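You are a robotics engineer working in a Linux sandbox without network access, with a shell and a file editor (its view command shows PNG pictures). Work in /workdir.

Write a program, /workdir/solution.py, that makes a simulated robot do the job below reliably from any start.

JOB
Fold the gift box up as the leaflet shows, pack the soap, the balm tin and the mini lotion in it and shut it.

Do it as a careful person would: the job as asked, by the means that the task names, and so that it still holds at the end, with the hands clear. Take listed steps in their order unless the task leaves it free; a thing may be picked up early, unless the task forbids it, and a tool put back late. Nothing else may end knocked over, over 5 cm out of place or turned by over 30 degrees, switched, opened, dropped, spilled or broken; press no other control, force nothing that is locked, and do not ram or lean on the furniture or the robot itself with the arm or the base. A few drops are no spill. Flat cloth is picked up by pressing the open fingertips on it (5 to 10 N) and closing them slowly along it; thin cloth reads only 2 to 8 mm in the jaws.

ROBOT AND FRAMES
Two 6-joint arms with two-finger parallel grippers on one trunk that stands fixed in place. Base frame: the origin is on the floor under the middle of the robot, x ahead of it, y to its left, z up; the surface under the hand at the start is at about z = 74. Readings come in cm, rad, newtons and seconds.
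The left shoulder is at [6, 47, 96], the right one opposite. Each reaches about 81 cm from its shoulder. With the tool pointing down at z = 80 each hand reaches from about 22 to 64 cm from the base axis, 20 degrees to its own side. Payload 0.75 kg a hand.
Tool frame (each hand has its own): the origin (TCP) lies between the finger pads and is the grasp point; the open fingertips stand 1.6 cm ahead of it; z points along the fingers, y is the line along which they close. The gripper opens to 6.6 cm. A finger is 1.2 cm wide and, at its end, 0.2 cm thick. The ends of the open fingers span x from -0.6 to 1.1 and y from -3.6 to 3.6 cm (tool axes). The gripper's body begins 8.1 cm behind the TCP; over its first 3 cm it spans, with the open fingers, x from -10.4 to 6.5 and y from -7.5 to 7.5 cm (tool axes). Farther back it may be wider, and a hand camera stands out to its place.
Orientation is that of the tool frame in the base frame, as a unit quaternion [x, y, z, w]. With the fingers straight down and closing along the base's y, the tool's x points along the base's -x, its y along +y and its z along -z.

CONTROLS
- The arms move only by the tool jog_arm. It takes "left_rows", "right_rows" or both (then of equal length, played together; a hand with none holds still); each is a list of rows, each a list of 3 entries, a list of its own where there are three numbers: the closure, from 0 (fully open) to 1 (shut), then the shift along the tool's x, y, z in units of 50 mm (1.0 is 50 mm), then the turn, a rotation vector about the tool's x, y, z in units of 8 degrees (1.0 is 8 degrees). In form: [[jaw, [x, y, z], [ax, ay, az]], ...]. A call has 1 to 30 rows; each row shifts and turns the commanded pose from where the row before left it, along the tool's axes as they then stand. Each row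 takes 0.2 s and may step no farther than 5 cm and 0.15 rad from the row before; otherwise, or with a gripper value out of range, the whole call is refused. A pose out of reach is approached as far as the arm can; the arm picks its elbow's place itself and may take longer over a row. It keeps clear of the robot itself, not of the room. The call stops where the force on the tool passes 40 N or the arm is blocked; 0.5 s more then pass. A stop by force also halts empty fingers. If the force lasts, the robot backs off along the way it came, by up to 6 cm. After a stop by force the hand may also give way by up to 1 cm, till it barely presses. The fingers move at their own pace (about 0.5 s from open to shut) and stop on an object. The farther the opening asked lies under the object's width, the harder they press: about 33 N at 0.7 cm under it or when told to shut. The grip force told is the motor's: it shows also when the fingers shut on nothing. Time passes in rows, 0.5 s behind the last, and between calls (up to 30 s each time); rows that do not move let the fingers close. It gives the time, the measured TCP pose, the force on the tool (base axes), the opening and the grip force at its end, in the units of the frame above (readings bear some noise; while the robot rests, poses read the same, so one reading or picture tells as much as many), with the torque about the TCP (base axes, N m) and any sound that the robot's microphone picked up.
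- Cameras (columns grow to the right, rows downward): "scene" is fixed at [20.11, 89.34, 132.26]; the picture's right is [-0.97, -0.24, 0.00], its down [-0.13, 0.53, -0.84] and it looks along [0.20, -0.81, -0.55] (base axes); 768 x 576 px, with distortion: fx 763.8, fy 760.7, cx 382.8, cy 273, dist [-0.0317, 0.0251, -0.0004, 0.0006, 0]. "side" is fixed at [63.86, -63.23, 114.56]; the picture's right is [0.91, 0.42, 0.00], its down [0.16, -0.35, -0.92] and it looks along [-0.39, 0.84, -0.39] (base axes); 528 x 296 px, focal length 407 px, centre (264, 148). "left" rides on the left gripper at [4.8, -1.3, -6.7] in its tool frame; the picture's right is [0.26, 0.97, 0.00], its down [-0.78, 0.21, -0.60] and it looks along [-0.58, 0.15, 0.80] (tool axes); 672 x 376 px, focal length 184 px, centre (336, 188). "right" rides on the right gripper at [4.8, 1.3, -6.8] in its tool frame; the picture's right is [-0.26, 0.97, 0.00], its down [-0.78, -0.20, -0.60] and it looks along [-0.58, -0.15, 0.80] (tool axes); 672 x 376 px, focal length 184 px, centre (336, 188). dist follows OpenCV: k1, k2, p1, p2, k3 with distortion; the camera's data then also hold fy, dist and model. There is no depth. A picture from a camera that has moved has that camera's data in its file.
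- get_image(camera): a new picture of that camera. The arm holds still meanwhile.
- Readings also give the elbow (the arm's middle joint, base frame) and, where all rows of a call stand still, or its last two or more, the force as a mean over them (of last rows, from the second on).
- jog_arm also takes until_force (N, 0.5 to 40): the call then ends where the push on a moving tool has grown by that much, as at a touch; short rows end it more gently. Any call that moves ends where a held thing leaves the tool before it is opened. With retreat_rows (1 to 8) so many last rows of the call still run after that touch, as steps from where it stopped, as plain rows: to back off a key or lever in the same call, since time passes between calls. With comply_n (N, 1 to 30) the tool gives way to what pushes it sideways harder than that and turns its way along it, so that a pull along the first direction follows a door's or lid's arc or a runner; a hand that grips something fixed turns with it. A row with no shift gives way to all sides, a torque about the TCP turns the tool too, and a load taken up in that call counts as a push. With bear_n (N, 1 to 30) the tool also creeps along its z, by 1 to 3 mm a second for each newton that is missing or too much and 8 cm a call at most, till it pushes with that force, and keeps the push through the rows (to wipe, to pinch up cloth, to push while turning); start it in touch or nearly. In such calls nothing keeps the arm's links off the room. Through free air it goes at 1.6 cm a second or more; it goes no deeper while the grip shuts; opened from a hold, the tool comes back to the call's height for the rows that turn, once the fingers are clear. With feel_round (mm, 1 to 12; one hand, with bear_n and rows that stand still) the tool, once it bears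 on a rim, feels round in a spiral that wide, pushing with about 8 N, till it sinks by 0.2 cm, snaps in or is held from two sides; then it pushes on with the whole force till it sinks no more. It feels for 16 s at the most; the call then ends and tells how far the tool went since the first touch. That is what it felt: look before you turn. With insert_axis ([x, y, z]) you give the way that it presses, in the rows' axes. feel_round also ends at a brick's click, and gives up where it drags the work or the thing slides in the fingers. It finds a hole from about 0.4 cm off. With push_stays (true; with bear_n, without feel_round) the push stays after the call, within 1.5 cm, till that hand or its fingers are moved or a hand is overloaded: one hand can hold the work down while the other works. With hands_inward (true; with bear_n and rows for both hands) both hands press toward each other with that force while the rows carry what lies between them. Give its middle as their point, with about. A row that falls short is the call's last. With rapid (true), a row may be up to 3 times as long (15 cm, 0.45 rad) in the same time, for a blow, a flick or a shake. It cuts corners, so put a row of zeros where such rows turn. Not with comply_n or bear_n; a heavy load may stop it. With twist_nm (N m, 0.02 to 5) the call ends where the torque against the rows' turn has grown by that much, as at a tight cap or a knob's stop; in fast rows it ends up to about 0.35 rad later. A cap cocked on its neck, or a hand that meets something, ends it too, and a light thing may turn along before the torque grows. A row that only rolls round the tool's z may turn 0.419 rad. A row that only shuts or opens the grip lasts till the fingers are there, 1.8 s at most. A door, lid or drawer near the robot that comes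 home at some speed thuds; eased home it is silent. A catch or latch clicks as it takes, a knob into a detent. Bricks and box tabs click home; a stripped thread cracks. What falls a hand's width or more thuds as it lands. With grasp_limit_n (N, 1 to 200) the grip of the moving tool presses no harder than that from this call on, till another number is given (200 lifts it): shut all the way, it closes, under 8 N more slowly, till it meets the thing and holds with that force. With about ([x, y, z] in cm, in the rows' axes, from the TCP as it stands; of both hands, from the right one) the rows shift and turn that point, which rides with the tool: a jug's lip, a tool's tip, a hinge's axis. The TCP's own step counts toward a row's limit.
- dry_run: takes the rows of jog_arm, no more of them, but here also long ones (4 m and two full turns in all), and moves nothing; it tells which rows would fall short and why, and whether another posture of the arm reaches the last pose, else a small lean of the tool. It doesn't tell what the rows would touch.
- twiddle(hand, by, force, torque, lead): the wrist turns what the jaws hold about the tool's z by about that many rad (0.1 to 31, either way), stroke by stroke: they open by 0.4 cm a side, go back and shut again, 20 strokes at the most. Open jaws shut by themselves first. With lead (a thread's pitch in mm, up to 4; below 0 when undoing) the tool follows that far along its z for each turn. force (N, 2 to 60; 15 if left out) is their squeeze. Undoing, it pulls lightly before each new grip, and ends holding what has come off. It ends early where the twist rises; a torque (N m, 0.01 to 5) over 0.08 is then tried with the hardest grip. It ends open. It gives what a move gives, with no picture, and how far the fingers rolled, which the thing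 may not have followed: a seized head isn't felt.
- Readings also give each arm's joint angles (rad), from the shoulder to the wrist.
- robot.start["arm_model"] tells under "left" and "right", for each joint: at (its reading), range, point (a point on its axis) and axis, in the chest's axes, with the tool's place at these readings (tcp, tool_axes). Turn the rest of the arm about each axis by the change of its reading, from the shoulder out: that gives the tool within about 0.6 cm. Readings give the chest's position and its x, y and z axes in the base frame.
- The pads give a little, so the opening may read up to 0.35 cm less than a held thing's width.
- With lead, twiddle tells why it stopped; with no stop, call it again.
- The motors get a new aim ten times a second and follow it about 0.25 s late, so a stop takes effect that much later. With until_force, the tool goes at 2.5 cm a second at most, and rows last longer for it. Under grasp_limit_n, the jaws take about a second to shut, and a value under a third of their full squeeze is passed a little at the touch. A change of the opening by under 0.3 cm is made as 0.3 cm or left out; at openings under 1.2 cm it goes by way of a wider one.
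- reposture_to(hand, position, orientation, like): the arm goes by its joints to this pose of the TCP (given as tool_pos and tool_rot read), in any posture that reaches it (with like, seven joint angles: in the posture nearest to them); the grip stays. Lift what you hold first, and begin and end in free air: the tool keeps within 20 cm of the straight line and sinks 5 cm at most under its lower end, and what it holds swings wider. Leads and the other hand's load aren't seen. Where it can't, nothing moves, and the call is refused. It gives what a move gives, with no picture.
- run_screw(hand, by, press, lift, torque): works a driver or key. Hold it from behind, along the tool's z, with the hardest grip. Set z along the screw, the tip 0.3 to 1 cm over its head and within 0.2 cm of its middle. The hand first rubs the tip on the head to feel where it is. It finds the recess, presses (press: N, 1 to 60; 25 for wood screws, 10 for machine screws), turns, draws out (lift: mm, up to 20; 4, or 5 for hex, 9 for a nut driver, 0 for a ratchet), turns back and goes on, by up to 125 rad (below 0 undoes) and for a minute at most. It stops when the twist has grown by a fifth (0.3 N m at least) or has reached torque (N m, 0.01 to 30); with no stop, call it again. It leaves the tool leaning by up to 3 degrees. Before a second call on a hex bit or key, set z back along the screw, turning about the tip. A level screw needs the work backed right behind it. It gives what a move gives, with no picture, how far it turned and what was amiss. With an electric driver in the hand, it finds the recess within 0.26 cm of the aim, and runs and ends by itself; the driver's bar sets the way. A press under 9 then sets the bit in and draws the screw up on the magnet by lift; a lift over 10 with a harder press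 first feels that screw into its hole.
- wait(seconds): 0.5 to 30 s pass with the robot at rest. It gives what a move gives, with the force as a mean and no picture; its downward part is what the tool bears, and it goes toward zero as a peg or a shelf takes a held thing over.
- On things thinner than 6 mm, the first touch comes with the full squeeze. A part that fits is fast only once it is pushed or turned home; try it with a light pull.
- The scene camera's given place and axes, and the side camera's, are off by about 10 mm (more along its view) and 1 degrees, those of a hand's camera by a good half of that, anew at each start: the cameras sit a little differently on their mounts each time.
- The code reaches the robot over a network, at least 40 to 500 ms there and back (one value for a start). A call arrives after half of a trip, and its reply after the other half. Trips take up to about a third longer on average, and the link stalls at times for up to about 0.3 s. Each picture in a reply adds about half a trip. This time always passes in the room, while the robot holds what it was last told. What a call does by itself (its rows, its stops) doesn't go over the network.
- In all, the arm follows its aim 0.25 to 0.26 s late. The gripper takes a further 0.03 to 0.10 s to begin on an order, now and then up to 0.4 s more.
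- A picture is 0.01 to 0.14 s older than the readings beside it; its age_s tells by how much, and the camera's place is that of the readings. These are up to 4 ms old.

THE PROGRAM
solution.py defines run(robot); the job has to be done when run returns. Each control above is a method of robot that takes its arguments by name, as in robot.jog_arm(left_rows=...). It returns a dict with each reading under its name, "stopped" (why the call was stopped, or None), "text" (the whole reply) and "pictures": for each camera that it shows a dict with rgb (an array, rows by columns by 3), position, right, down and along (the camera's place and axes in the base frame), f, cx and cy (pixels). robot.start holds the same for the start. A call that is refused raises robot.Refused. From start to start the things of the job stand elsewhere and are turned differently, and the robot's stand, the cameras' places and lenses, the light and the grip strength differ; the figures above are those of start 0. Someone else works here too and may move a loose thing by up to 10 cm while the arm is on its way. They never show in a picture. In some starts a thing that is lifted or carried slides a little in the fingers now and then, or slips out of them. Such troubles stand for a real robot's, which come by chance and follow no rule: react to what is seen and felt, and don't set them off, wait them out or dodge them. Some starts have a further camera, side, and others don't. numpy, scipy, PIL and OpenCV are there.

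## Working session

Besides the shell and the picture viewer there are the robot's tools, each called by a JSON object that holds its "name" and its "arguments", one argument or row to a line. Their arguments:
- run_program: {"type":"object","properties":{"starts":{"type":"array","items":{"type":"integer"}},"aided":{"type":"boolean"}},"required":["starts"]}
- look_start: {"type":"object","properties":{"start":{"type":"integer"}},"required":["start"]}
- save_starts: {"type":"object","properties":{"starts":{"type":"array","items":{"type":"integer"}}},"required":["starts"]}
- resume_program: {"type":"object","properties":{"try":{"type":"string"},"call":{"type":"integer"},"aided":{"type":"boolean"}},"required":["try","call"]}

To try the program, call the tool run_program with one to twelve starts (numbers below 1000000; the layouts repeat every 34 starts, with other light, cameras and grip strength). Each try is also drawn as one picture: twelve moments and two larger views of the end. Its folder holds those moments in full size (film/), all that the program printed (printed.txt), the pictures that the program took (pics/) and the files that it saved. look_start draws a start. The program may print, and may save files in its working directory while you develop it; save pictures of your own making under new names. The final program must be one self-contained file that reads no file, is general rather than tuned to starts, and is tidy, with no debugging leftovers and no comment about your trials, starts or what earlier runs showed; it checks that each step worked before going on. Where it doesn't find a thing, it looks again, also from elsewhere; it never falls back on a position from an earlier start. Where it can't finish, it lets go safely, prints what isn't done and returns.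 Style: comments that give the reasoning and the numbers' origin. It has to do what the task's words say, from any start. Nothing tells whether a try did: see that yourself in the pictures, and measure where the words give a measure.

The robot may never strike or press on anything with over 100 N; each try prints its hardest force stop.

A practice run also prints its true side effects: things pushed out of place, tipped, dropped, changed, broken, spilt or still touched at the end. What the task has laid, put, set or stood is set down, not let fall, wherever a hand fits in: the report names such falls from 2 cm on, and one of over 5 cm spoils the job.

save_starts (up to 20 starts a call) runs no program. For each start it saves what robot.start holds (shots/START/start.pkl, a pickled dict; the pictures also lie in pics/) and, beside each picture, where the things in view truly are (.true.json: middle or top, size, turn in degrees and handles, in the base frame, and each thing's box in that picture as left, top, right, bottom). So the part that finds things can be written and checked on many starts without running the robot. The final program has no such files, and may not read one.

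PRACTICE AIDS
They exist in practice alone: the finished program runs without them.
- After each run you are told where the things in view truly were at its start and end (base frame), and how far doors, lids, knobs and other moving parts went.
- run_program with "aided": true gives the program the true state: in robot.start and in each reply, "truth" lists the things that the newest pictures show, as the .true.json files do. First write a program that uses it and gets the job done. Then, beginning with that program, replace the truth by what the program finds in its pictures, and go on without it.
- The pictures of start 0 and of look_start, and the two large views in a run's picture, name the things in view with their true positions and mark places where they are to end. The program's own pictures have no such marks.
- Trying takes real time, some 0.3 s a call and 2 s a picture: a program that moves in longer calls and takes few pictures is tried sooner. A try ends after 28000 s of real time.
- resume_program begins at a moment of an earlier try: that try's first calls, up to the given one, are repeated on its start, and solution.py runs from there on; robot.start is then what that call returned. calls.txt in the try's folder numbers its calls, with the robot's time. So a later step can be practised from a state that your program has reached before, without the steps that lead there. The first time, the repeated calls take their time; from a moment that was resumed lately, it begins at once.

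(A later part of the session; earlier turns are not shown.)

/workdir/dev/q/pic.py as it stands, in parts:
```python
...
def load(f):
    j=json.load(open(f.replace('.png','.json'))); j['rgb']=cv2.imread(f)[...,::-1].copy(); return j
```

View /workdir/runs/122_start1015/film.png

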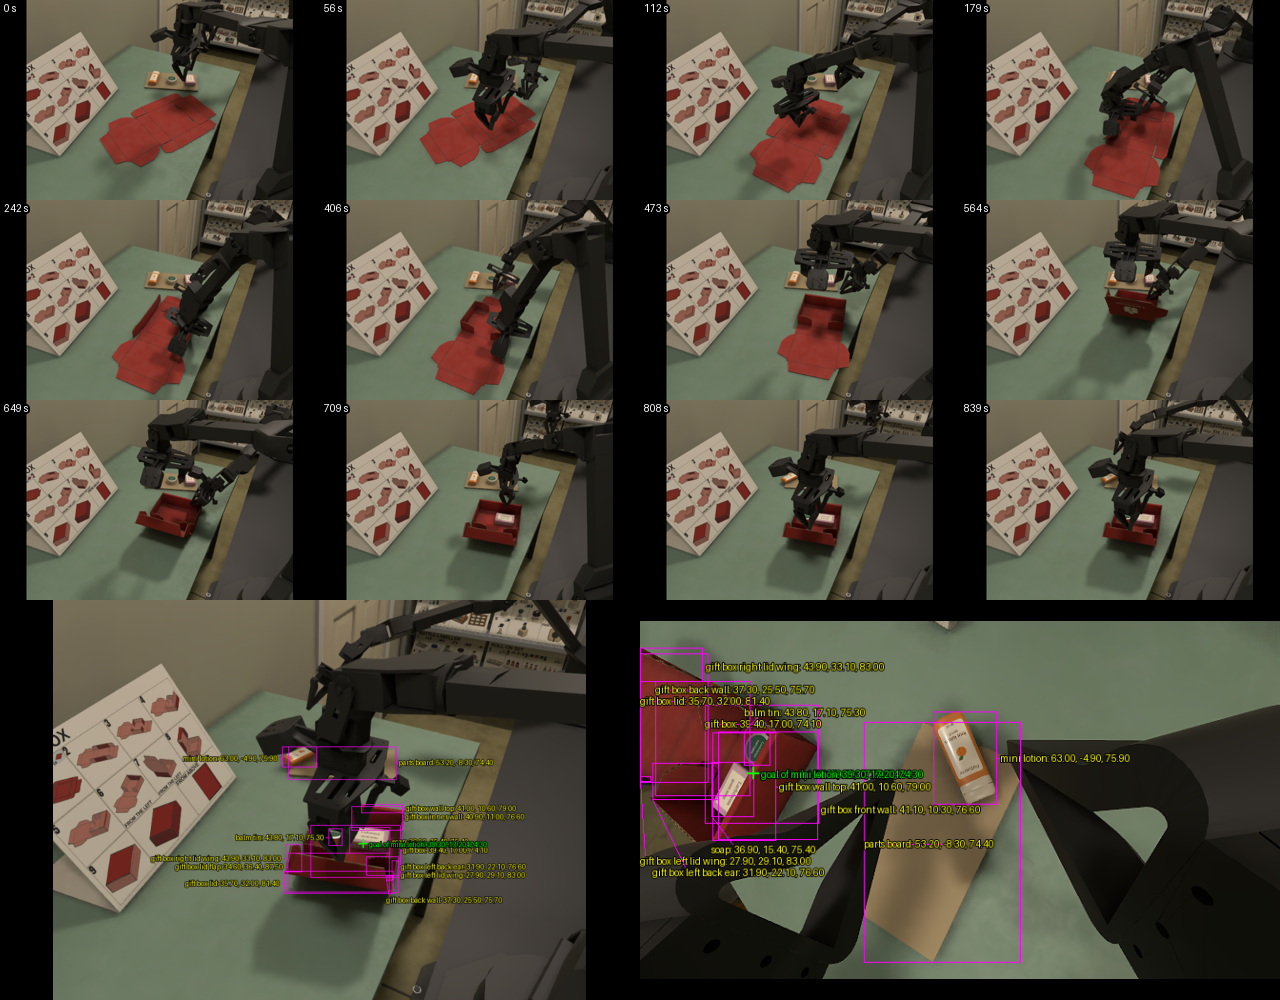

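```bash
cd /workdir; cat src/3_moving.py
```

```text
# ------------------------------------------------------------------------------------------------ moving

class Arm:
    """Turns true poses and wished-for forces into rows for jog_arm.

    The joints are springs with friction. Each is commanded beyond its goal: by its sag, by its friction in the
    direction it last moved, by what it missed at its last rest in free air, and by the twist that makes the force.
    """
    FRICTION = V(0.0028, 0.013, 0.007, 0.0045, 0.003, 0.0055)       # rad, from the lag of the joint readings
    STIFFNESS = V(88, 250, 220, 50, 80, 15)                         # N m per rad, from their lag under load
    SHOULDER_END = 1.21                                             # rad, just short of the second joint's range

    def __init__(self, hand, reply, world):
        self.hand, self.world = hand, world
        self.tip, self.missed = TIP, np.zeros(6)
        self.read(reply)
        self.opening = min(self.width, OPEN)
        self.restart(self.q + self.sag(self.q))

    def read(self, reply):
        self.q, self.width = joints(self.hand, reply), reply[self.hand + '_gripper_width']
        self.posture = reply[self.hand + '_joint angles']

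    def restart(self, command, play=0):
        """Drop what is queued and go on from where the arm is, with this as the robot's present command."""
        self.rows, self.play, self.force = [], play + np.zeros(6), np.zeros(3)
        self.meant, self.command, self.sent = self.q, command, command

    def sag(self, q):
        """Gravity's share of the lag; at the shoulder it grows as the upper arm leans out."""
        return self.missed + V(0, -0.0062 - 0.028 * math.sin(q[1] + ELBOW_SKEW), -0.0065, 0, -0.003, 0)

    def errors(self):
        i = World.AT[self.hand]
        return self.world.x[i:i + 6], self.world.x[i + 6:i + 9]

    def pose(self, q):
        """The TCP's true place and orientation at these joint readings."""
        offsets, shift = self.errors()
        p, R, _ = forward(self.hand, q + offsets)
        return p + shift, R

    def solve(self, point, R, tip=TIP):
        offsets, shift = self.errors()
        q = inverse(self.hand, point - R @ tip - shift, R)
        if q is None:
            raise Bumped(f'the {self.hand} hand falls short')
        return q - offsets

    def reaches(self, point, R):
        """With room to spare to the ends of the joints' ranges, and with the wrist not straight."""
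        try:
            q = self.solve(point, R)
        except Bumped:
            return False
        return q[1] < 1.18 and q[2] < 2.85 and 0.3 < q[4] < 2.05 and abs(q[[3, 5]]).max() < 2.8

    def aim(self, q):
        """Queue the rows to the joints q, each with the command that it leaves."""
        self.play = np.clip(self.play + (q - self.meant) / 0.002, -1, 1)
        _, R, J = forward(self.hand, q)
        free = q + self.sag(q) + self.FRICTION * self.play
        twist = J.T @ np.r_[self.force, np.cross(R @ self.tip, self.force)] / 100 / self.STIFFNESS
        if twist[1] > 0:        # far out, the arm presses only as hard as the shoulder's range allows
            twist *= np.clip((self.SHOULDER_END - free[1]) / twist[1], 0, 1)
        for n in itertools.count(1):
            commands = np.linspace(self.command, free + twist, n + 1)
            poses = [forward(self.hand, command) for command in commands]
            steps = V(*[((p1 - p0) @ R0, Rotation.from_matrix(R0.T @ R1).as_rotvec())
                        for (p0, R0, _), (p1, R1, _) in zip(poses, poses[1:])])
            if (np.linalg.norm(steps, axis=2) < (4.9, 0.148)).all():        # a row's limits are 5 cm and 0.15 rad
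                break
        self.meant, self.command = q, commands[-1]
        self.rows += [([self.closure(), (shift / 5).tolist(), (np.degrees(w) / 8).tolist()], command)
                      for (shift, w), command in zip(steps, commands[1:])]

    def closure(self):
        return float(np.clip(1 - self.opening / OPEN, 0, 1))

    def take(self, n):
        """The next n rows off the queue, filled up with rows that stand still."""
        rows = []
        for row, self.sent in self.rows[:n]:
            rows.append(row)
        del self.rows[:n]
        return rows + (n - len(rows)) * [[self.closure(), [0, 0, 0], [0, 0, 0]]]

    def line(self, point, R, tip, force, opening=None, n=None, step=2.5):
        """Straight to the point, with the orientation, the force and the opening blended along the way."""
        p, R0 = self.pose(self.meant)
        start, force0, opening0, self.tip = p + R0 @ tip, self.force, self.opening, tip
        w = Rotation.from_matrix(R0.T @ R).as_rotvec()
        n = n or max(1, math.ceil(max(norm(point - start) / step, norm(w) / 0.13, norm(force - force0) / 5)))
        for u in np.arange(1, n + 1) / n:
            self.force = force0 + (force - force0) * u
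            self.opening = opening0 if opening is None else opening0 + (opening - opening0) * u
            self.aim(self.solve(start + (point - start) * u, R0 @ turn(w * u), tip))

    def travel(self, point, R, tip=TIP, opening=None, pace=1):
        """By the joints, so that the wrist never winds up, but not sinking under the straight line."""
        q0, q1 = self.meant, self.solve(point, R, tip)
        p, R0 = self.pose(q0)
        start, self.tip, self.force = p + R0 @ tip, tip, np.zeros(3)
        self.opening = self.opening if opening is None else opening
        n = int(max(norm(point - start) / 4, abs(q1 - q0).max() / 0.14) / pace) + 1
        for u in np.arange(1, n + 1) / n:
            q = q0 + (q1 - q0) * u
            p, R = self.pose(q)
            sunk = (start + (point - start) * u - p - R @ tip)[2]
            q[1] -= max(sunk, 0) / norm((p - SHOULDER[self.hand])[:2])
            self.aim(q)

    def settle(self):
        """At rest in free air, what is left of the error is taken off all later commands."""
        if norm(self.pose(self.q)[0] - self.pose(self.meant)[0]) > 2.2:     # more than sag and friction explain
            raise Bumped(f'the {self.hand} hand is held up')
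        self.missed += (self.meant - self.q) * np.where(abs(self.play) > 0.9, 1, 0.5)


class Hands:
    """Both arms and the cameras. Points, orientations and forces are in the box frame (origin, axes B)."""

    def __init__(self, robot):
        self.robot, self.world = robot, World(robot.start)
        self.left, self.right = self.arms = [Arm(hand, robot.start, self.world) for hand in SHOULDER]
        self.origin, self.B = self.world.box()
        self.cameras = ['scene', 'left']        # those that the box is followed with
        self.pinching = None        # the arm that has the box by a wall
        self.doubts = {}            # the creases being worked, each with the angles that it may stand at
        self.clicks = 0             # of tabs going home, as heard so far
        self.last_known = {}        # per thing, where it was last seen or held

    def base(self, point):
        return self.origin + self.B @ point

    def local(self, point):
        return (point - self.origin) @ self.B

    def at(self, arm, tip=None, measured=False):
        """Where a point of the tool is meant to be once the queued rows have run, or where it is now."""
        p, R = arm.pose(arm.q if measured else arm.meant)
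        return self.local(p + R @ (arm.tip if tip is None else tip))

    def attitude(self, arm):
        return self.B.T @ arm.pose(arm.meant)[1]

    def to(self, arm, point=None, R=None, tip=None, force=(0, 0, 0), **how):
        """Queue a straight move; what is left out stays as it is, but for the force."""
        tip = arm.tip if tip is None else tip
        arm.line(self.base(self.at(arm, tip) if point is None else point),
                 self.B @ (self.attitude(arm) if R is None else R), tip, self.B @ force, **how)

    def go(self, settle=False, **options):
        """Play the queued rows of both arms together."""
        moving = [arm for arm in self.arms if arm.rows]
        while any(arm.rows for arm in moving):
            n = min(30, max(len(arm.rows) for arm in moving))
            reply = self.robot.jog_arm(**{arm.hand + '_rows': arm.take(n) for arm in moving}, **options)
            self.clicks += reply['text'].count('click')
            for arm in self.arms:
                arm.read(reply)
                if reply['stopped']:        # the robot then takes the measured poses of both arms as its commands
                    arm.restart(arm.q)
            if reply['stopped'] or 'out of reach' in reply['text']:
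                raise Bumped(reply['stopped'] or 'out of reach')
        for arm in moving * settle:
            arm.settle()

    def up(self, arm, z=9):
        """Queue a lift to the height z, drawing in if need be. A push is eased off first, or it drags the card."""
        if arm.force.any():
            self.to(arm, tip=TIP)
            self.to(arm, self.at(arm) + EZ * 0.4, n=2)
        point, R = self.at(arm, TIP), self.B @ self.attitude(arm)
        if point[2] < z:
            point[2] = z
            wrist = self.base(point) - R @ (TIP + HAND * EZ) - SHOULDER[arm.hand]
            spare = math.sqrt(59**2 - wrist[2]**2) - norm(wrist[:2])        # the arm is 60.6 long up to the wrist
            self.to(arm, point + min(spare, 0) * unit(wrist * (1, 1, 0)) @ self.B, tip=TIP)

    def over(self, arm, point, R, tip=TIP, opening=None, z=9):
        """Go to a point from above, by way of the height z; the last 1.5 cm with the error just measured."""
        self.up(arm, z)
        x, y, _ = self.at(arm, TIP)
        if arm is self.left and x * point[0] < -9 and min(y, point[1]) < 4:
            arm.travel(self.base((0, 6, z)), self.B @ R, tip, opening)      # round the right hand
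        arm.travel(self.base((*point[:2], max(z, point[2] + 1.5))), self.B @ R, tip, opening)
        for above in (1.5, 0):
            self.to(arm, point + EZ * above)
            self.go(settle=True)

    def hold(self, arm, x, y, R, force):
        """Press the card on the table with the shut fingers, unless they do so already."""
        if not arm.force.any() or norm(self.at(arm)[:2] - (x, y)) > 1.5:
            self.over(arm, (x, y, 1.1), R, lowest_tip(R), 0)
            self.to(arm, (x, y, CARD), force=-EZ * force)
            self.go()

    def release(self, arm, opening=2.6, z=9, back=5):
        """Queue: open the fingers a little and draw them out along their own length."""
        self.to(arm, opening=max(opening, arm.opening), n=3)
        self.to(arm, self.at(arm) - back * self.attitude(arm)[:, 2])
        self.up(arm, z)
        if arm is self.pinching:
            self.pinching = None
            self.world.moved(1, 3)
            self.origin, self.B = self.world.box()

    def park(self, arm, z=12):
        """Up and aside, out of the other hand's way and the scene camera's view of the box."""
        self.up(arm, z)
        arm.travel(V(32, 40 if arm is self.left else -22, 98), DOWN)
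        self.go(settle=True)

    def rebase(self, arm):
        """Rows only add to the robot's command, which is unknown at first and after a stop: give it a whole pose."""
        arm.missed = np.zeros(6)
        command = arm.q + arm.sag(arm.q) + arm.FRICTION * arm.play
        p, R, _ = forward(arm.hand, command)
        with contextlib.suppress(self.robot.Refused):       # then the readings are all there is to go by
            arm.read(self.robot.reposture_to(hand=arm.hand, position=p.tolist(), like=list(arm.posture),
                                             orientation=Rotation.from_matrix(R).as_quat().tolist()))
        arm.restart(command, arm.play)

    def let_go(self):
        """After a mishap the hands open and leave: the higher one first, while the other keeps the card down."""
        for arm in self.arms:
            arm.restart(arm.sent)
        for arm in sorted(self.arms, key=lambda arm: -self.at(arm, TIP)[2]):
            z = 20 if arm is self.left else 12
            for _ in range(3):
                try:
                    self.to(arm, opening=min(arm.width + 1.5, OPEN), n=3)
                    self.go(grasp_limit_n=200)
                    self.release(arm, z=z, back=5 * (self.at(arm)[2] < z))
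                    self.go()
                    self.rebase(arm)
                    break
                except Bumped:
                    arm.restart(arm.sent)

    # ---------------------------------------------------------------------------------------------- looking

    def picture(self, name):
        return self.world.view(name, self.robot.get_image(camera=name))

    def overlook(self, x=0):
        """The left hand high over the box, from where it sees all of it."""
        self.up(self.left, 22)
        self.left.travel(self.origin + rz(self.world.yaw) @ V(x, 12, 25), rz(self.world.yaw) @ lean(0, 22), TIP, OPEN)
        self.go(settle=True)

    def glance(self, cm, degrees, doubts, lost=False):
        """Fit the model to new pictures, given how far the box may have moved. Tells whether they fitted."""
        world, cams = self.world, [self.picture(name) for name in self.cameras]
        if self.at(self.left)[2] > 20:      # the better view comes first: from there the hand sees all of the box
            cams.reverse()
        world.moved(cm, degrees, held=self.pinching is not None)
        fitted = world.explain(cams, doubts, lost and any(world.find_box(cam, 15, 45) for cam in cams) or cm > 1)
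        if fitted:
            self.origin, self.B = world.box()
        return fitted

    def look(self, cm=0.5, degrees=2, **rests):
        """See how the box stands; rests are the angles to try for further creases than those being worked.

        If nothing fits, an arm may hide it. Else someone has moved it: the hands clear the view and it is searched for.
        """
        doubts, busy = {**rests, **self.doubts}, [arm for arm in self.arms if arm.force.any() or arm is self.pinching]
        if self.glance(cm, degrees, doubts):
            return
        if self.left not in busy:
            self.overlook(-3)
            if self.glance(cm, degrees, doubts):
                return
        for aside in (0, -8, 6):
            self.let_go()
            self.park(self.right)
            self.overlook(aside)
            if self.glance(cm, degrees, doubts, lost=True):
                if busy:
                    raise Bumped('the hands had to let go')
                return
        raise Stuck('the box is not to be seen')

    # Fingertip places, leans and headings that spread over the postures used later, clear of all that is on the table.
    SURVEY = {
        'left': [(40, 20, 90, 0, 0, 180), (44, 16, 82, 10, 25, 270), (32, 14, 84, -7, 36, 270),
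                 (34, 20, 81, 0, 30, 180), (38, 30, 84, 0, 20, 90), (48, 18, 84, -15, -10, 20),
                 (42, 32, 82, 15, -10, 90), (48, 24, 82, -20, 0, 180)],
        'right': [(36, 0, 90, 0, -15, 180), (40, 8, 82, -25, -30, 200), (38, 10, 82, -15, -42, 270),
                  (42, 6, 86, -5, -40, 270), (30, 4, 81, 12, -25, 270), (36, 6, 84, -15, -25, 100),
                  (40, 4, 84, -30, -10, 180), (32, 8, 82, 0, -35, 180)]}

    def calibrate(self, arm):
        """Look at the flat blank from each survey pose, and tell whether most of the pictures fitted."""
        good = 0
        for x, y, z, lean_x, lean_y, heading in self.SURVEY[arm.hand]:
            arm.travel(V(x, y, z), lean(lean_x, lean_y, rz(heading) @ EX), TIP, OPEN)
            self.go(settle=True)
            good += self.world.fit(self.picture(arm.hand), World.WIDE[0 if good < 3 else 3:])
        self.park(arm)
        return good >= 6

    def sight_blank(self, arm, y):
        """A first fit, by the scene camera or, since an arm may stand in its way, by a hand from over the table."""
        self.world.forget()
        if arm:
            arm.travel(V(36, y, 101), lean(-12, 0, -EX), TIP, OPEN)
            self.go(settle=True)
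        cam = self.picture(arm.hand if arm else 'scene')
        seen = self.world.find_box(cam, 35, 180) and self.world.fit(cam, World.WIDE[1:])
        self.origin, self.B = self.world.box()
        if arm:
            self.park(arm)
        return seen

    def survey(self):
        """Find the blank and learn the errors of arms and cameras; anew if it hasn't lain still meanwhile."""
        world = self.world
        for arm in (self.right, self.left):
            self.rebase(arm)
            self.park(arm)
        for eye in ((None, 0), (self.left, 14), (self.right, 0), (self.left, 26), (None, 0)):
            if self.sight_blank(*eye) and all(self.calibrate(arm) for arm in self.arms):
                if not world.fit(self.picture('scene'), World.WIDE[2:] if eye[0] else World.NEAR):
                    if not eye[0]:
                        continue
                    self.cameras = ['right', 'left']        # the scene camera sees too little of the box
                world.calibrating = False
                self.origin, self.B = world.box()
                return
        raise Stuck('the blank is not to be seen')
```

```bash
cd /workdir; ls shots | wc -l; ls dev dev/q; cat dev/debug.py
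```

```text
run32: rest 85 seen after 143 max; run33: dwell does NOT raise set (checking why)
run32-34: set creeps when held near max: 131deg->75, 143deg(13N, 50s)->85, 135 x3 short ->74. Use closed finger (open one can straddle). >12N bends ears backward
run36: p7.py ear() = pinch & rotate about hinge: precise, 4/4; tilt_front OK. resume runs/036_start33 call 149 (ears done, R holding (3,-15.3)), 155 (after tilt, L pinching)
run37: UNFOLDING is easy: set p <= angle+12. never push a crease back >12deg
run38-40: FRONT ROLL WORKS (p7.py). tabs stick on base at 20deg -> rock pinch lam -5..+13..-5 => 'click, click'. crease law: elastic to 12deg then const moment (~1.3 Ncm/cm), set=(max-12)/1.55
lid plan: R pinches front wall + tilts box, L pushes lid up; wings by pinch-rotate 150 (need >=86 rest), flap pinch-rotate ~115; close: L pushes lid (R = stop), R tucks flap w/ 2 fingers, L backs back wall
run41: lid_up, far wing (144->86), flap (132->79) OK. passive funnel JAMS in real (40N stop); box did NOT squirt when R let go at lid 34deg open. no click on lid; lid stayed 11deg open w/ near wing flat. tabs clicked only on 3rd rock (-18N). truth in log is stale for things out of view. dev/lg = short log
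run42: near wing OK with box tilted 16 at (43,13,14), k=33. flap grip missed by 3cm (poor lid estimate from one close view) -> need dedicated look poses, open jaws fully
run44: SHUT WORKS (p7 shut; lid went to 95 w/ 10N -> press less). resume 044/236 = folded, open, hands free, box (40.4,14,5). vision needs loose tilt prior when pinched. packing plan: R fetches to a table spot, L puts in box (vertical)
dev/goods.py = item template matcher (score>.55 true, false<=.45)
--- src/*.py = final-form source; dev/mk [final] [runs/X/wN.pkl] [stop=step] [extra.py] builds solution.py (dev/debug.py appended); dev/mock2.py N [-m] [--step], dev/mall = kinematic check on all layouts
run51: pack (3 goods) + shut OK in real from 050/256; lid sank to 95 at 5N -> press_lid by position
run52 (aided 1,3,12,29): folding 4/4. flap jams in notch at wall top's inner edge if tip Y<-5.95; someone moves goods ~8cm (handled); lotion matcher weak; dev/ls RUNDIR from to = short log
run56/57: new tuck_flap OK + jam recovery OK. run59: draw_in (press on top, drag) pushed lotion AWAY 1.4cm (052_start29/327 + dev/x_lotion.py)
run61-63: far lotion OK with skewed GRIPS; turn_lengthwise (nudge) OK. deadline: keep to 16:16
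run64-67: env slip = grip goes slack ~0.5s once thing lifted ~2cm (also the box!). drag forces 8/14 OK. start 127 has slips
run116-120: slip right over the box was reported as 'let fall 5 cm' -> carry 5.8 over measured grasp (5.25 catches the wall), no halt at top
114
dev:
L
a4.py
a5.py
a6.py
a7.py
a8.py
cal1.py
cal2.py
camfit.py
debug.py
dr
e1.py
e10.py
e11.py
e12.py
e13.py
e14.py
e15.py
e16.py
e17.py
e18.py
e19.py
e2.py
e20.py
e21.py
e22.py
e23.py
e24.py
e25.py
e26.py
e27.py
e28.py
e3.py
e4.py
e5.py
e6.py
e7.py
e8.py
e9.py
geom.py
geom2.py
goods.py
grid.py
gtest.py
kin.py
leaf.py
leaflets.json
lg
lib0.py
lib1.py
lib2.py
lib3.py
ls
mall
maps.py
mini.py
mk
mk.sh
mk2.sh
mock.py
mock2.py
msum.py
opt.py
p2.py
p3.py
p4.py
p5.py
p6.py
p7.py
pk
pl
prim.py
q
relook.py
sim.py
solution_0815_final.py
src_0421
src_0600
src_0630
src_0735
src_0810
src_after_slip
src_before_slip
sum
t
vis.py
x_b.py
x_c.py
x_draw.py
x_drop.py
x_f.py
x_in.py
x_last.py
x_lotion.py
x_miss.py
x_noscene.py
x_nudge.py
x_off.py
x_one.py
x_out.py
x_pry.py
x_push.py
x_seat.py
x_shut.py
x_slip.py
x_tip.py

dev/q:
allfit.py
body.py
cams.py
chk.py
cover.py
crop.py
ev.py
ex1.py
gs.py
guard.py
hue.py
lab.py
lidfit.py
pic.py
pry.py
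reach.py
scat.py
sheet.py
show.py
showf.py
shutfit.py
tuck.py
vm.py


# ================================================================ development only
import sys, pickle, base64
np.set_printoptions(precision=2, suppress=True, linewidth=200)
_log = open('log.txt', 'w')
def log(*a): print(*a, file=_log, flush=True)
RESUME = None
D = dict(calls=0, T={}, t0=None, step=0, text='', t=0)
def _short(n): return 'gw' if n == 'far_wing' else ''.join(w[0] for w in n.split('_'))
_f = lambda v, d=1: ','.join(f'{x:.{d}f}' for x in v)
class Spy:
    def __init__(s, r): s.r, s.start, s.Refused = r, r.start, r.Refused; s.note(r.start)
    def note(s, r):
        D['t'] = r.get('t', D['t'])
        for t in D['T'].values(): t['old'] = 1
        for t in r.get('truth') or []:
            D['T'][t['name'].replace('gift box ', '').replace('right', 'far').replace('left', 'near').replace('lid wing', 'wing').replace('tuck ', '').replace('lid flap', 'flap').replace('balm ', '').replace('mini ', '').replace(' ', '_')] = dict(t)
    def __getattr__(s, n):
        def call(**k):
            r = getattr(s.r, n)(**k); D['calls'] += 1; s.note(r); D['last'] = r if n != 'get_image' else D.get('last')
            D['text'] += ' '.join(l for l in r['text'].split('\n') if l and not l.startswith(('t:', 't ', 'left_', 'right_', 'chest', 'left joints', 'right joints', 'stops so'))) if n != 'get_image' else ''
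            return r
        return call
def _truth(j):
    T = D['T']
    if 'gift_box' not in T: return ''
    b = T['gift_box']; e = V(*b['centre'][:2], b['yaw']) - V(*j.origin[:2], j.world.yaw)
    if D['t0'] is not None: e -= D['t0']
    return _f(e) + (f" T{b['tilt']}" if b['tilt'] else '') + ' ' + ' '.join(f"{_short(n)}={t['now']:.0f}" + '?' * t.get('old', 0) for n, t in sorted(T.items()) if 'now' in t and abs(t['now']) > 2.5)
def _who():
    f = sys._getframe(2); names = []
    while f and len(names) < 2:
        if f.f_code.co_name not in ('act', '<lambda>', '_go', '_look', '_repeat', 'repeat', 'fold'): names.append(f.f_code.co_name)
        f = f.f_back
    return '<'.join(names)
_go0, _look0, _repeat0, _fit0, _find0, _pg0 = Hands.go, Hands.look, Folder.repeat, World.fit, find_good, Job.pack_good
def _go(s, settle=False, **k):
    arms = [a for a in s.arms if a.rows]; who = _who(); goal = {a: a.meant for a in arms}; err = ''
    try: return _go0(s, settle, **k)
    except Bumped as e: err = f' BUMPED {e}'; raise
    finally:
        if arms and (err or D['text'] or settle and max(norm(a.pose(a.q)[0] - a.pose(goal[a])[0]) for a in arms) > 1.3 or not who.startswith(('over<', 'park', 'overlook', 'calibrate'))):
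            out = f"#{D['calls']} {who}"
            for a in arms:
                now = s.at(a, measured=True); p, R = a.pose(goal[a])
                out += f" {a.hand[0]} {_f(now)} e {_f(now - (p + R @ a.tip - s.origin) @ s.B)} F {_f(V(*D['last'][a.hand + '_contact_force']) @ s.B, 0)}" + (f" w{a.width:.2f}" if a.width < 6.4 else '') + (f" g{D['last'][a.hand + '_grip_force']:.0f}" if 0.5 < a.width < 1.5 else '')
            log(out, '|', _truth(s), D['text'][:300], err)
        D['text'] = ''
def _fit(w, cam, *a):
    ok = _fit0(w, cam, *a); D['fits'] = D.get('fits', '') + (cam['name'][0].upper() if ok else cam['name'][0] + '!'); return ok
_ex0 = World.explain
def _explain(w, cams, doubts, wide):
    pickle.dump(dict(x=w.x, P=w.P, mount=w.mount, doubts=doubts, wide=wide, T=D['T'], t0=D['t0'], cams=[{k: v for k, v in c.items() if k != 'tone'} for c in cams]), open(f"ex{D['calls']}.pkl", 'wb'))
    return _ex0(w, cams, doubts, wide)
World.explain = _explain
def _look(s, *a, **k):
    D['fits'] = ''
    try: _look0(s, *a, **k)
    finally:
        W = s.world; T = D['T']; bad = [f"{_short(n)}{W.angle(n) - T[n]['now']:+.0f}" for n in CREASES if n in T and not T[n].get('old') and abs(W.angle(n) - T[n]['now']) > 4]
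        log(f"#{D['calls']} LOOK {D['fits']} at {_f((*s.origin[:2], W.yaw))}", ' '.join(f'{_short(n)}={W.angle(n):.0f}' for n in (s.doubts or CREASES) if isinstance(n, str) if s.doubts or abs(W.angle(n)) > 2.5), 'OFF ' + ' '.join(bad) if bad else '', '|', _truth(s))
_cb0 = Job.check_box
def _cb(s):
    D['fits'] = ''
    try: _cb0(s)
    finally:
        if '!' in D['fits']: log(f"#{D['calls']} CHECK {D['fits']}")
Job.check_box = _cb
def _findgood(cam, name, around, span, *a):
    r = _find0(cam, name, around, span, *a); t = D['T'].get(name)
    if span < 2 or span > 2 and r is not None: log(f"#{D['calls']} FIND {name} {cam['name']} span {span} z {around[2]:.1f}", 'none' if r is None else f'{_f(r[0])} yaw {r[1]:.0f}', f"| {_f(V(*t['centre']) - V(*(D['t0'][:2] if D['t0'] is not None else (0, 0)), 0))} yaw {t['yaw']} T{t.get('tilt')}{'?' * t.get('old', 0)}" if t else '')
    return r
def _save(j, tag, more=None):
    W = j.world
    pickle.dump(dict(x=W.x, P=W.P, mount=W.mount, cal=W.calibrating, arms=[{k: v for k, v in a.__dict__.items() if k != 'world'} for a in j.arms], origin=j.origin, B=j.B,
                     pinch=j.pinching and j.pinching.hand, attrs={k: v for k, v in j.__dict__.items() if k not in ('robot', 'world', 'left', 'right', 'arms', 'pinching')}, D={k: v for k, v in D.items() if k != 'last'}, more=more), open(f"{tag}{D['calls']}.pkl", 'wb'))
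def _repeat(s, what, tries, done, act):
    def act2(): _save(s, 'w'); log(f"-- #{D['calls']} t={D['t']:.0f} try: {what}"); return act()
    return _repeat0(s, what, tries, done, act2)
def _pg(s, name):
    if D.get('skip') and name != D['skip']: return
    D['skip'] = name; _save(s, 'w'); D['skip'] = None; log(f"-- #{D['calls']} t={D['t']:.0f} pack {name}"); return _pg0(s, name)
_fb0 = find_body
def find_body(cams, name, poses, around, span, level=False):
    r = _fb0(cams, name, poses, around, span, level); t = D['T'].get(name)
    if t:
        pickle.dump(dict(cams=[{k: v for k, v in c.items() if k != 'tone'} for c in cams], T=t, t0=D['t0'], name=name, around=around, poses=poses, span=span, level=level), open(f"b{D['calls']}.pkl", 'wb'))
    log(f"#{D['calls']} BODY {name} n{len(cams)} sc {r[0]:.2f} {_f(r[1])} T{np.degrees(np.arccos(min(1, abs(r[2][2, 2])))):.0f}", f"| {_f(V(*t['centre']) - V(*D['t0'][:2], 0))} T{t['tilt']}{'?' * t.get('old', 0)}" if t else '')
    return r
_pic0 = Hands.picture
def _pic(s, name):
    cam = _pic0(s, name)
    if s.STEPS[D['step']] == 'pack': pickle.dump(dict(cam={k: v for k, v in cam.items() if k != 'tone'}, T={n: D['T'].get(n) for n in GOODS}, t0=D['t0']), open(f"g{D['calls']}.pkl", 'wb'))
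    return cam
Hands.picture = _pic
Hands.go, Hands.look, Folder.repeat, World.fit, find_good, Job.pack_good = _go, _look, _repeat, _fit, _findgood, _pg
STOP = None
def run(robot):
    import traceback
    if RESUME:
        S = pickle.loads(base64.b64decode(RESUME)); D.update(S['D']); robot = Spy(robot)
        job = Job.__new__(Job); W = job.world = World.__new__(World); W.x, W.P, W.mount, W.calibrating = S['x'], S['P'], S['mount'], S['cal']
        job.robot, job.origin, job.B = robot, S['origin'], S['B']; job.left, job.right = job.arms = [Arm.__new__(Arm), Arm.__new__(Arm)]
        for a, d in zip(job.arms, S['arms']): a.__dict__.update(d, world=W)
        job.cameras = ['scene', 'left']; job.clicks = 0; job.last_known = {}; job.__dict__.update(S['attrs']); job.pinching = S['pinch'] and getattr(job, S['pinch'])
    else:
        robot = Spy(robot); job = Job(robot)
    for k, step in list(enumerate(job.STEPS))[D['step']:]:
        if step == STOP: break
        D['step'] = k; _save(job, 'w'); log(f"== #{D['calls']} t={D['t']:.0f} {step}")
        try:
            getattr(job, step)()
            if step == 'survey':
                x = job.world.x
                if 'gift_box' in D['T']: D['t0'] = V(*D['T']['gift_box']['centre'][:2], 0) - V(*job.origin[:2], 0)
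                log('cal', D['fits'], np.degrees(x[:6]).round(1), np.degrees(x[15:21]).round(1), D['t0'], _f((*job.origin[:2], job.world.yaw)))
        except (Stuck, Bumped, robot.Refused) as trouble:
            log('STOPPED', step, repr(trouble), [f'{f.name}:{f.lineno}' for f in traceback.extract_tb(trouble.__traceback__)][-4:]); job.let_go(); print('stopped at', step, trouble); return
    log('FINISHED', f"t={D['t']:.0f}", _truth(job)); print('finished')
```

```bash
cd /workdir; cat dev/q/reach.py | head -40; ls shots | tr '\n' ' '; python3 - <<'E'
import json,glob,math
rows=[]
for d in glob.glob('/workdir/shots/*'):
    s=int(d.split('/')[-1]); T={}
    for f in glob.glob(d+'/**/*.true.json',recursive=True):
        j=json.load(open(f)); 
        for t in (j if isinstance(j,list) else j.get('things',[])):
            T[t['name']]=t
    for n in ('soap','balm tin','mini lotion'):
        if n in T:
            c=T[n]['centre']; D=math.hypot(c[0]-6,c[1]+47); b=math.degrees(math.atan2(c[1]+47,c[0]-6))
            ax=T[n]['yaw']+(90 if 'lotion' in n else 0); rel=(ax-b+90)%180-90
            rows.append((round(D,1),s,s%34,n,c[:2],round(rel)))
rows.sort(reverse=True)
for r in rows[:30]: print(r)
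print(len(rows))
E
```

```text
import sys,glob,math,pickle,numpy as np; sys.path.insert(0,'/workdir/dev')
src=''.join(open(f).read() for f in sorted(glob.glob('/workdir/src/*.py'))); M={}; exec(src,M); globals().update({k:v for k,v in M.items() if k!='__name__'})
class R: start=pickle.load(open('/workdir/shots/29/start.pkl','rb'))
j=Job(R)
import time
for n in GOODS:
  for rel in (0,30,45,60,75,90)[:1 if n=='tin' else 9]:
    out=[]
    for D in range(58,76,1):
        u=SHOULDER['right']*(1,1,0)+rz(35)@V(D,0,BOARD); pl=j.plan(j.right,n,u,35+rel,V(38,0,74))
        if not pl: break
        out.append(f"{D}:{math.degrees(math.asin(pl[0][2,0])):.0f}/{math.degrees(math.asin(pl[0][2,1])):.0f}/{(math.degrees(math.atan2(pl[0][1,1],pl[0][0,1]))-35-rel)%180-90:.0f}")
    print(n,rel,*out[::-2][::-1])
0 1 10 11 12 13 14 15 16 17 18 19 2 20 21 22 23 24 25 26 27 28 29 3 30 300 301 302 303 304 305 306 307 308 309 31 310 311 312 313 314 315 316 317 318 319 32 320 321 322 323 324 325 326 327 328 329 33 330 331 332 333 334 335 336 337 338 339 340 341 342 343 344 345 346 347 348 349 350 351 352 353 354 355 356 357 358 359 360 361 362 363 364 365 366 367 368 369 370 371 372 373 374 375 376 377 378 379 4 5 6 7 8 9 (69.3, 369, 29, 'mini lotion', [61.4, -5.3], 69)
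(69.3, 335, 29, 'mini lotion', [61.4, -5.3], 69)
(69.3, 301, 29, 'mini lotion', [61.4, -5.3], 69)
(69.3, 29, 29, 'mini lotion', [61.4, -5.3], 69)
(64.6, 359, 19, 'soap', [63.6, -17.8], -86)
(64.6, 325, 19, 'soap', [63.6, -17.8], -86)
(64.6, 19, 19, 'soap', [63.6, -17.7], -86)
(63.7, 365, 25, 'soap', [63.5, -19.7], 34)
(63.7, 331, 25, 'soap', [63.5, -19.7], 34)
(63.7, 25, 25, 'soap', [63.5, -19.7], 34)
(62.7, 348, 8, 'mini lotion', [59.2, -13.8], 47)
(62.7, 314, 8, 'mini lotion', [59.2, -13.8], 47)
(62.7, 8, 8, 'mini lotion', [59.2, -13.8], 47)
(62.3, 376, 2, 'soap', [49.9, -2.8], -73)
(62.3, 368, 28, 'mini lotion', [63.3, -22.6], 41)
(62.3, 342, 2, 'soap', [49.9, -2.8], -73)
(62.3, 334, 28, 'mini lotion', [63.3, -22.6], 41)
(62.3, 308, 2, 'soap', [49.9, -2.8], -73)
(62.3, 300, 28, 'mini lotion', [63.3, -22.6], 41)
(62.3, 28, 28, 'mini lotion', [63.3, -22.6], 41)
(62.3, 2, 2, 'soap', [49.9, -2.8], -73)
(61.4, 301, 29, 'balm tin', [52.9, -7.4], 61)
(61.3, 369, 29, 'balm tin', [52.8, -7.4], 61)
(61.3, 350, 10, 'mini lotion', [50.5, -4.8], 81)
(61.3, 335, 29, 'balm tin', [52.8, -7.4], 61)
(61.3, 316, 10, 'mini lotion', [50.5, -4.8], 81)
(61.3, 29, 29, 'balm tin', [52.8, -7.4], 61)
(61.3, 10, 10, 'mini lotion', [50.5, -4.8], 81)
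(60.6, 362, 22, 'mini lotion', [59.3, -18.2], 77)
(60.6, 328, 22, 'mini lotion', [59.3, -18.2], 77)
342
```

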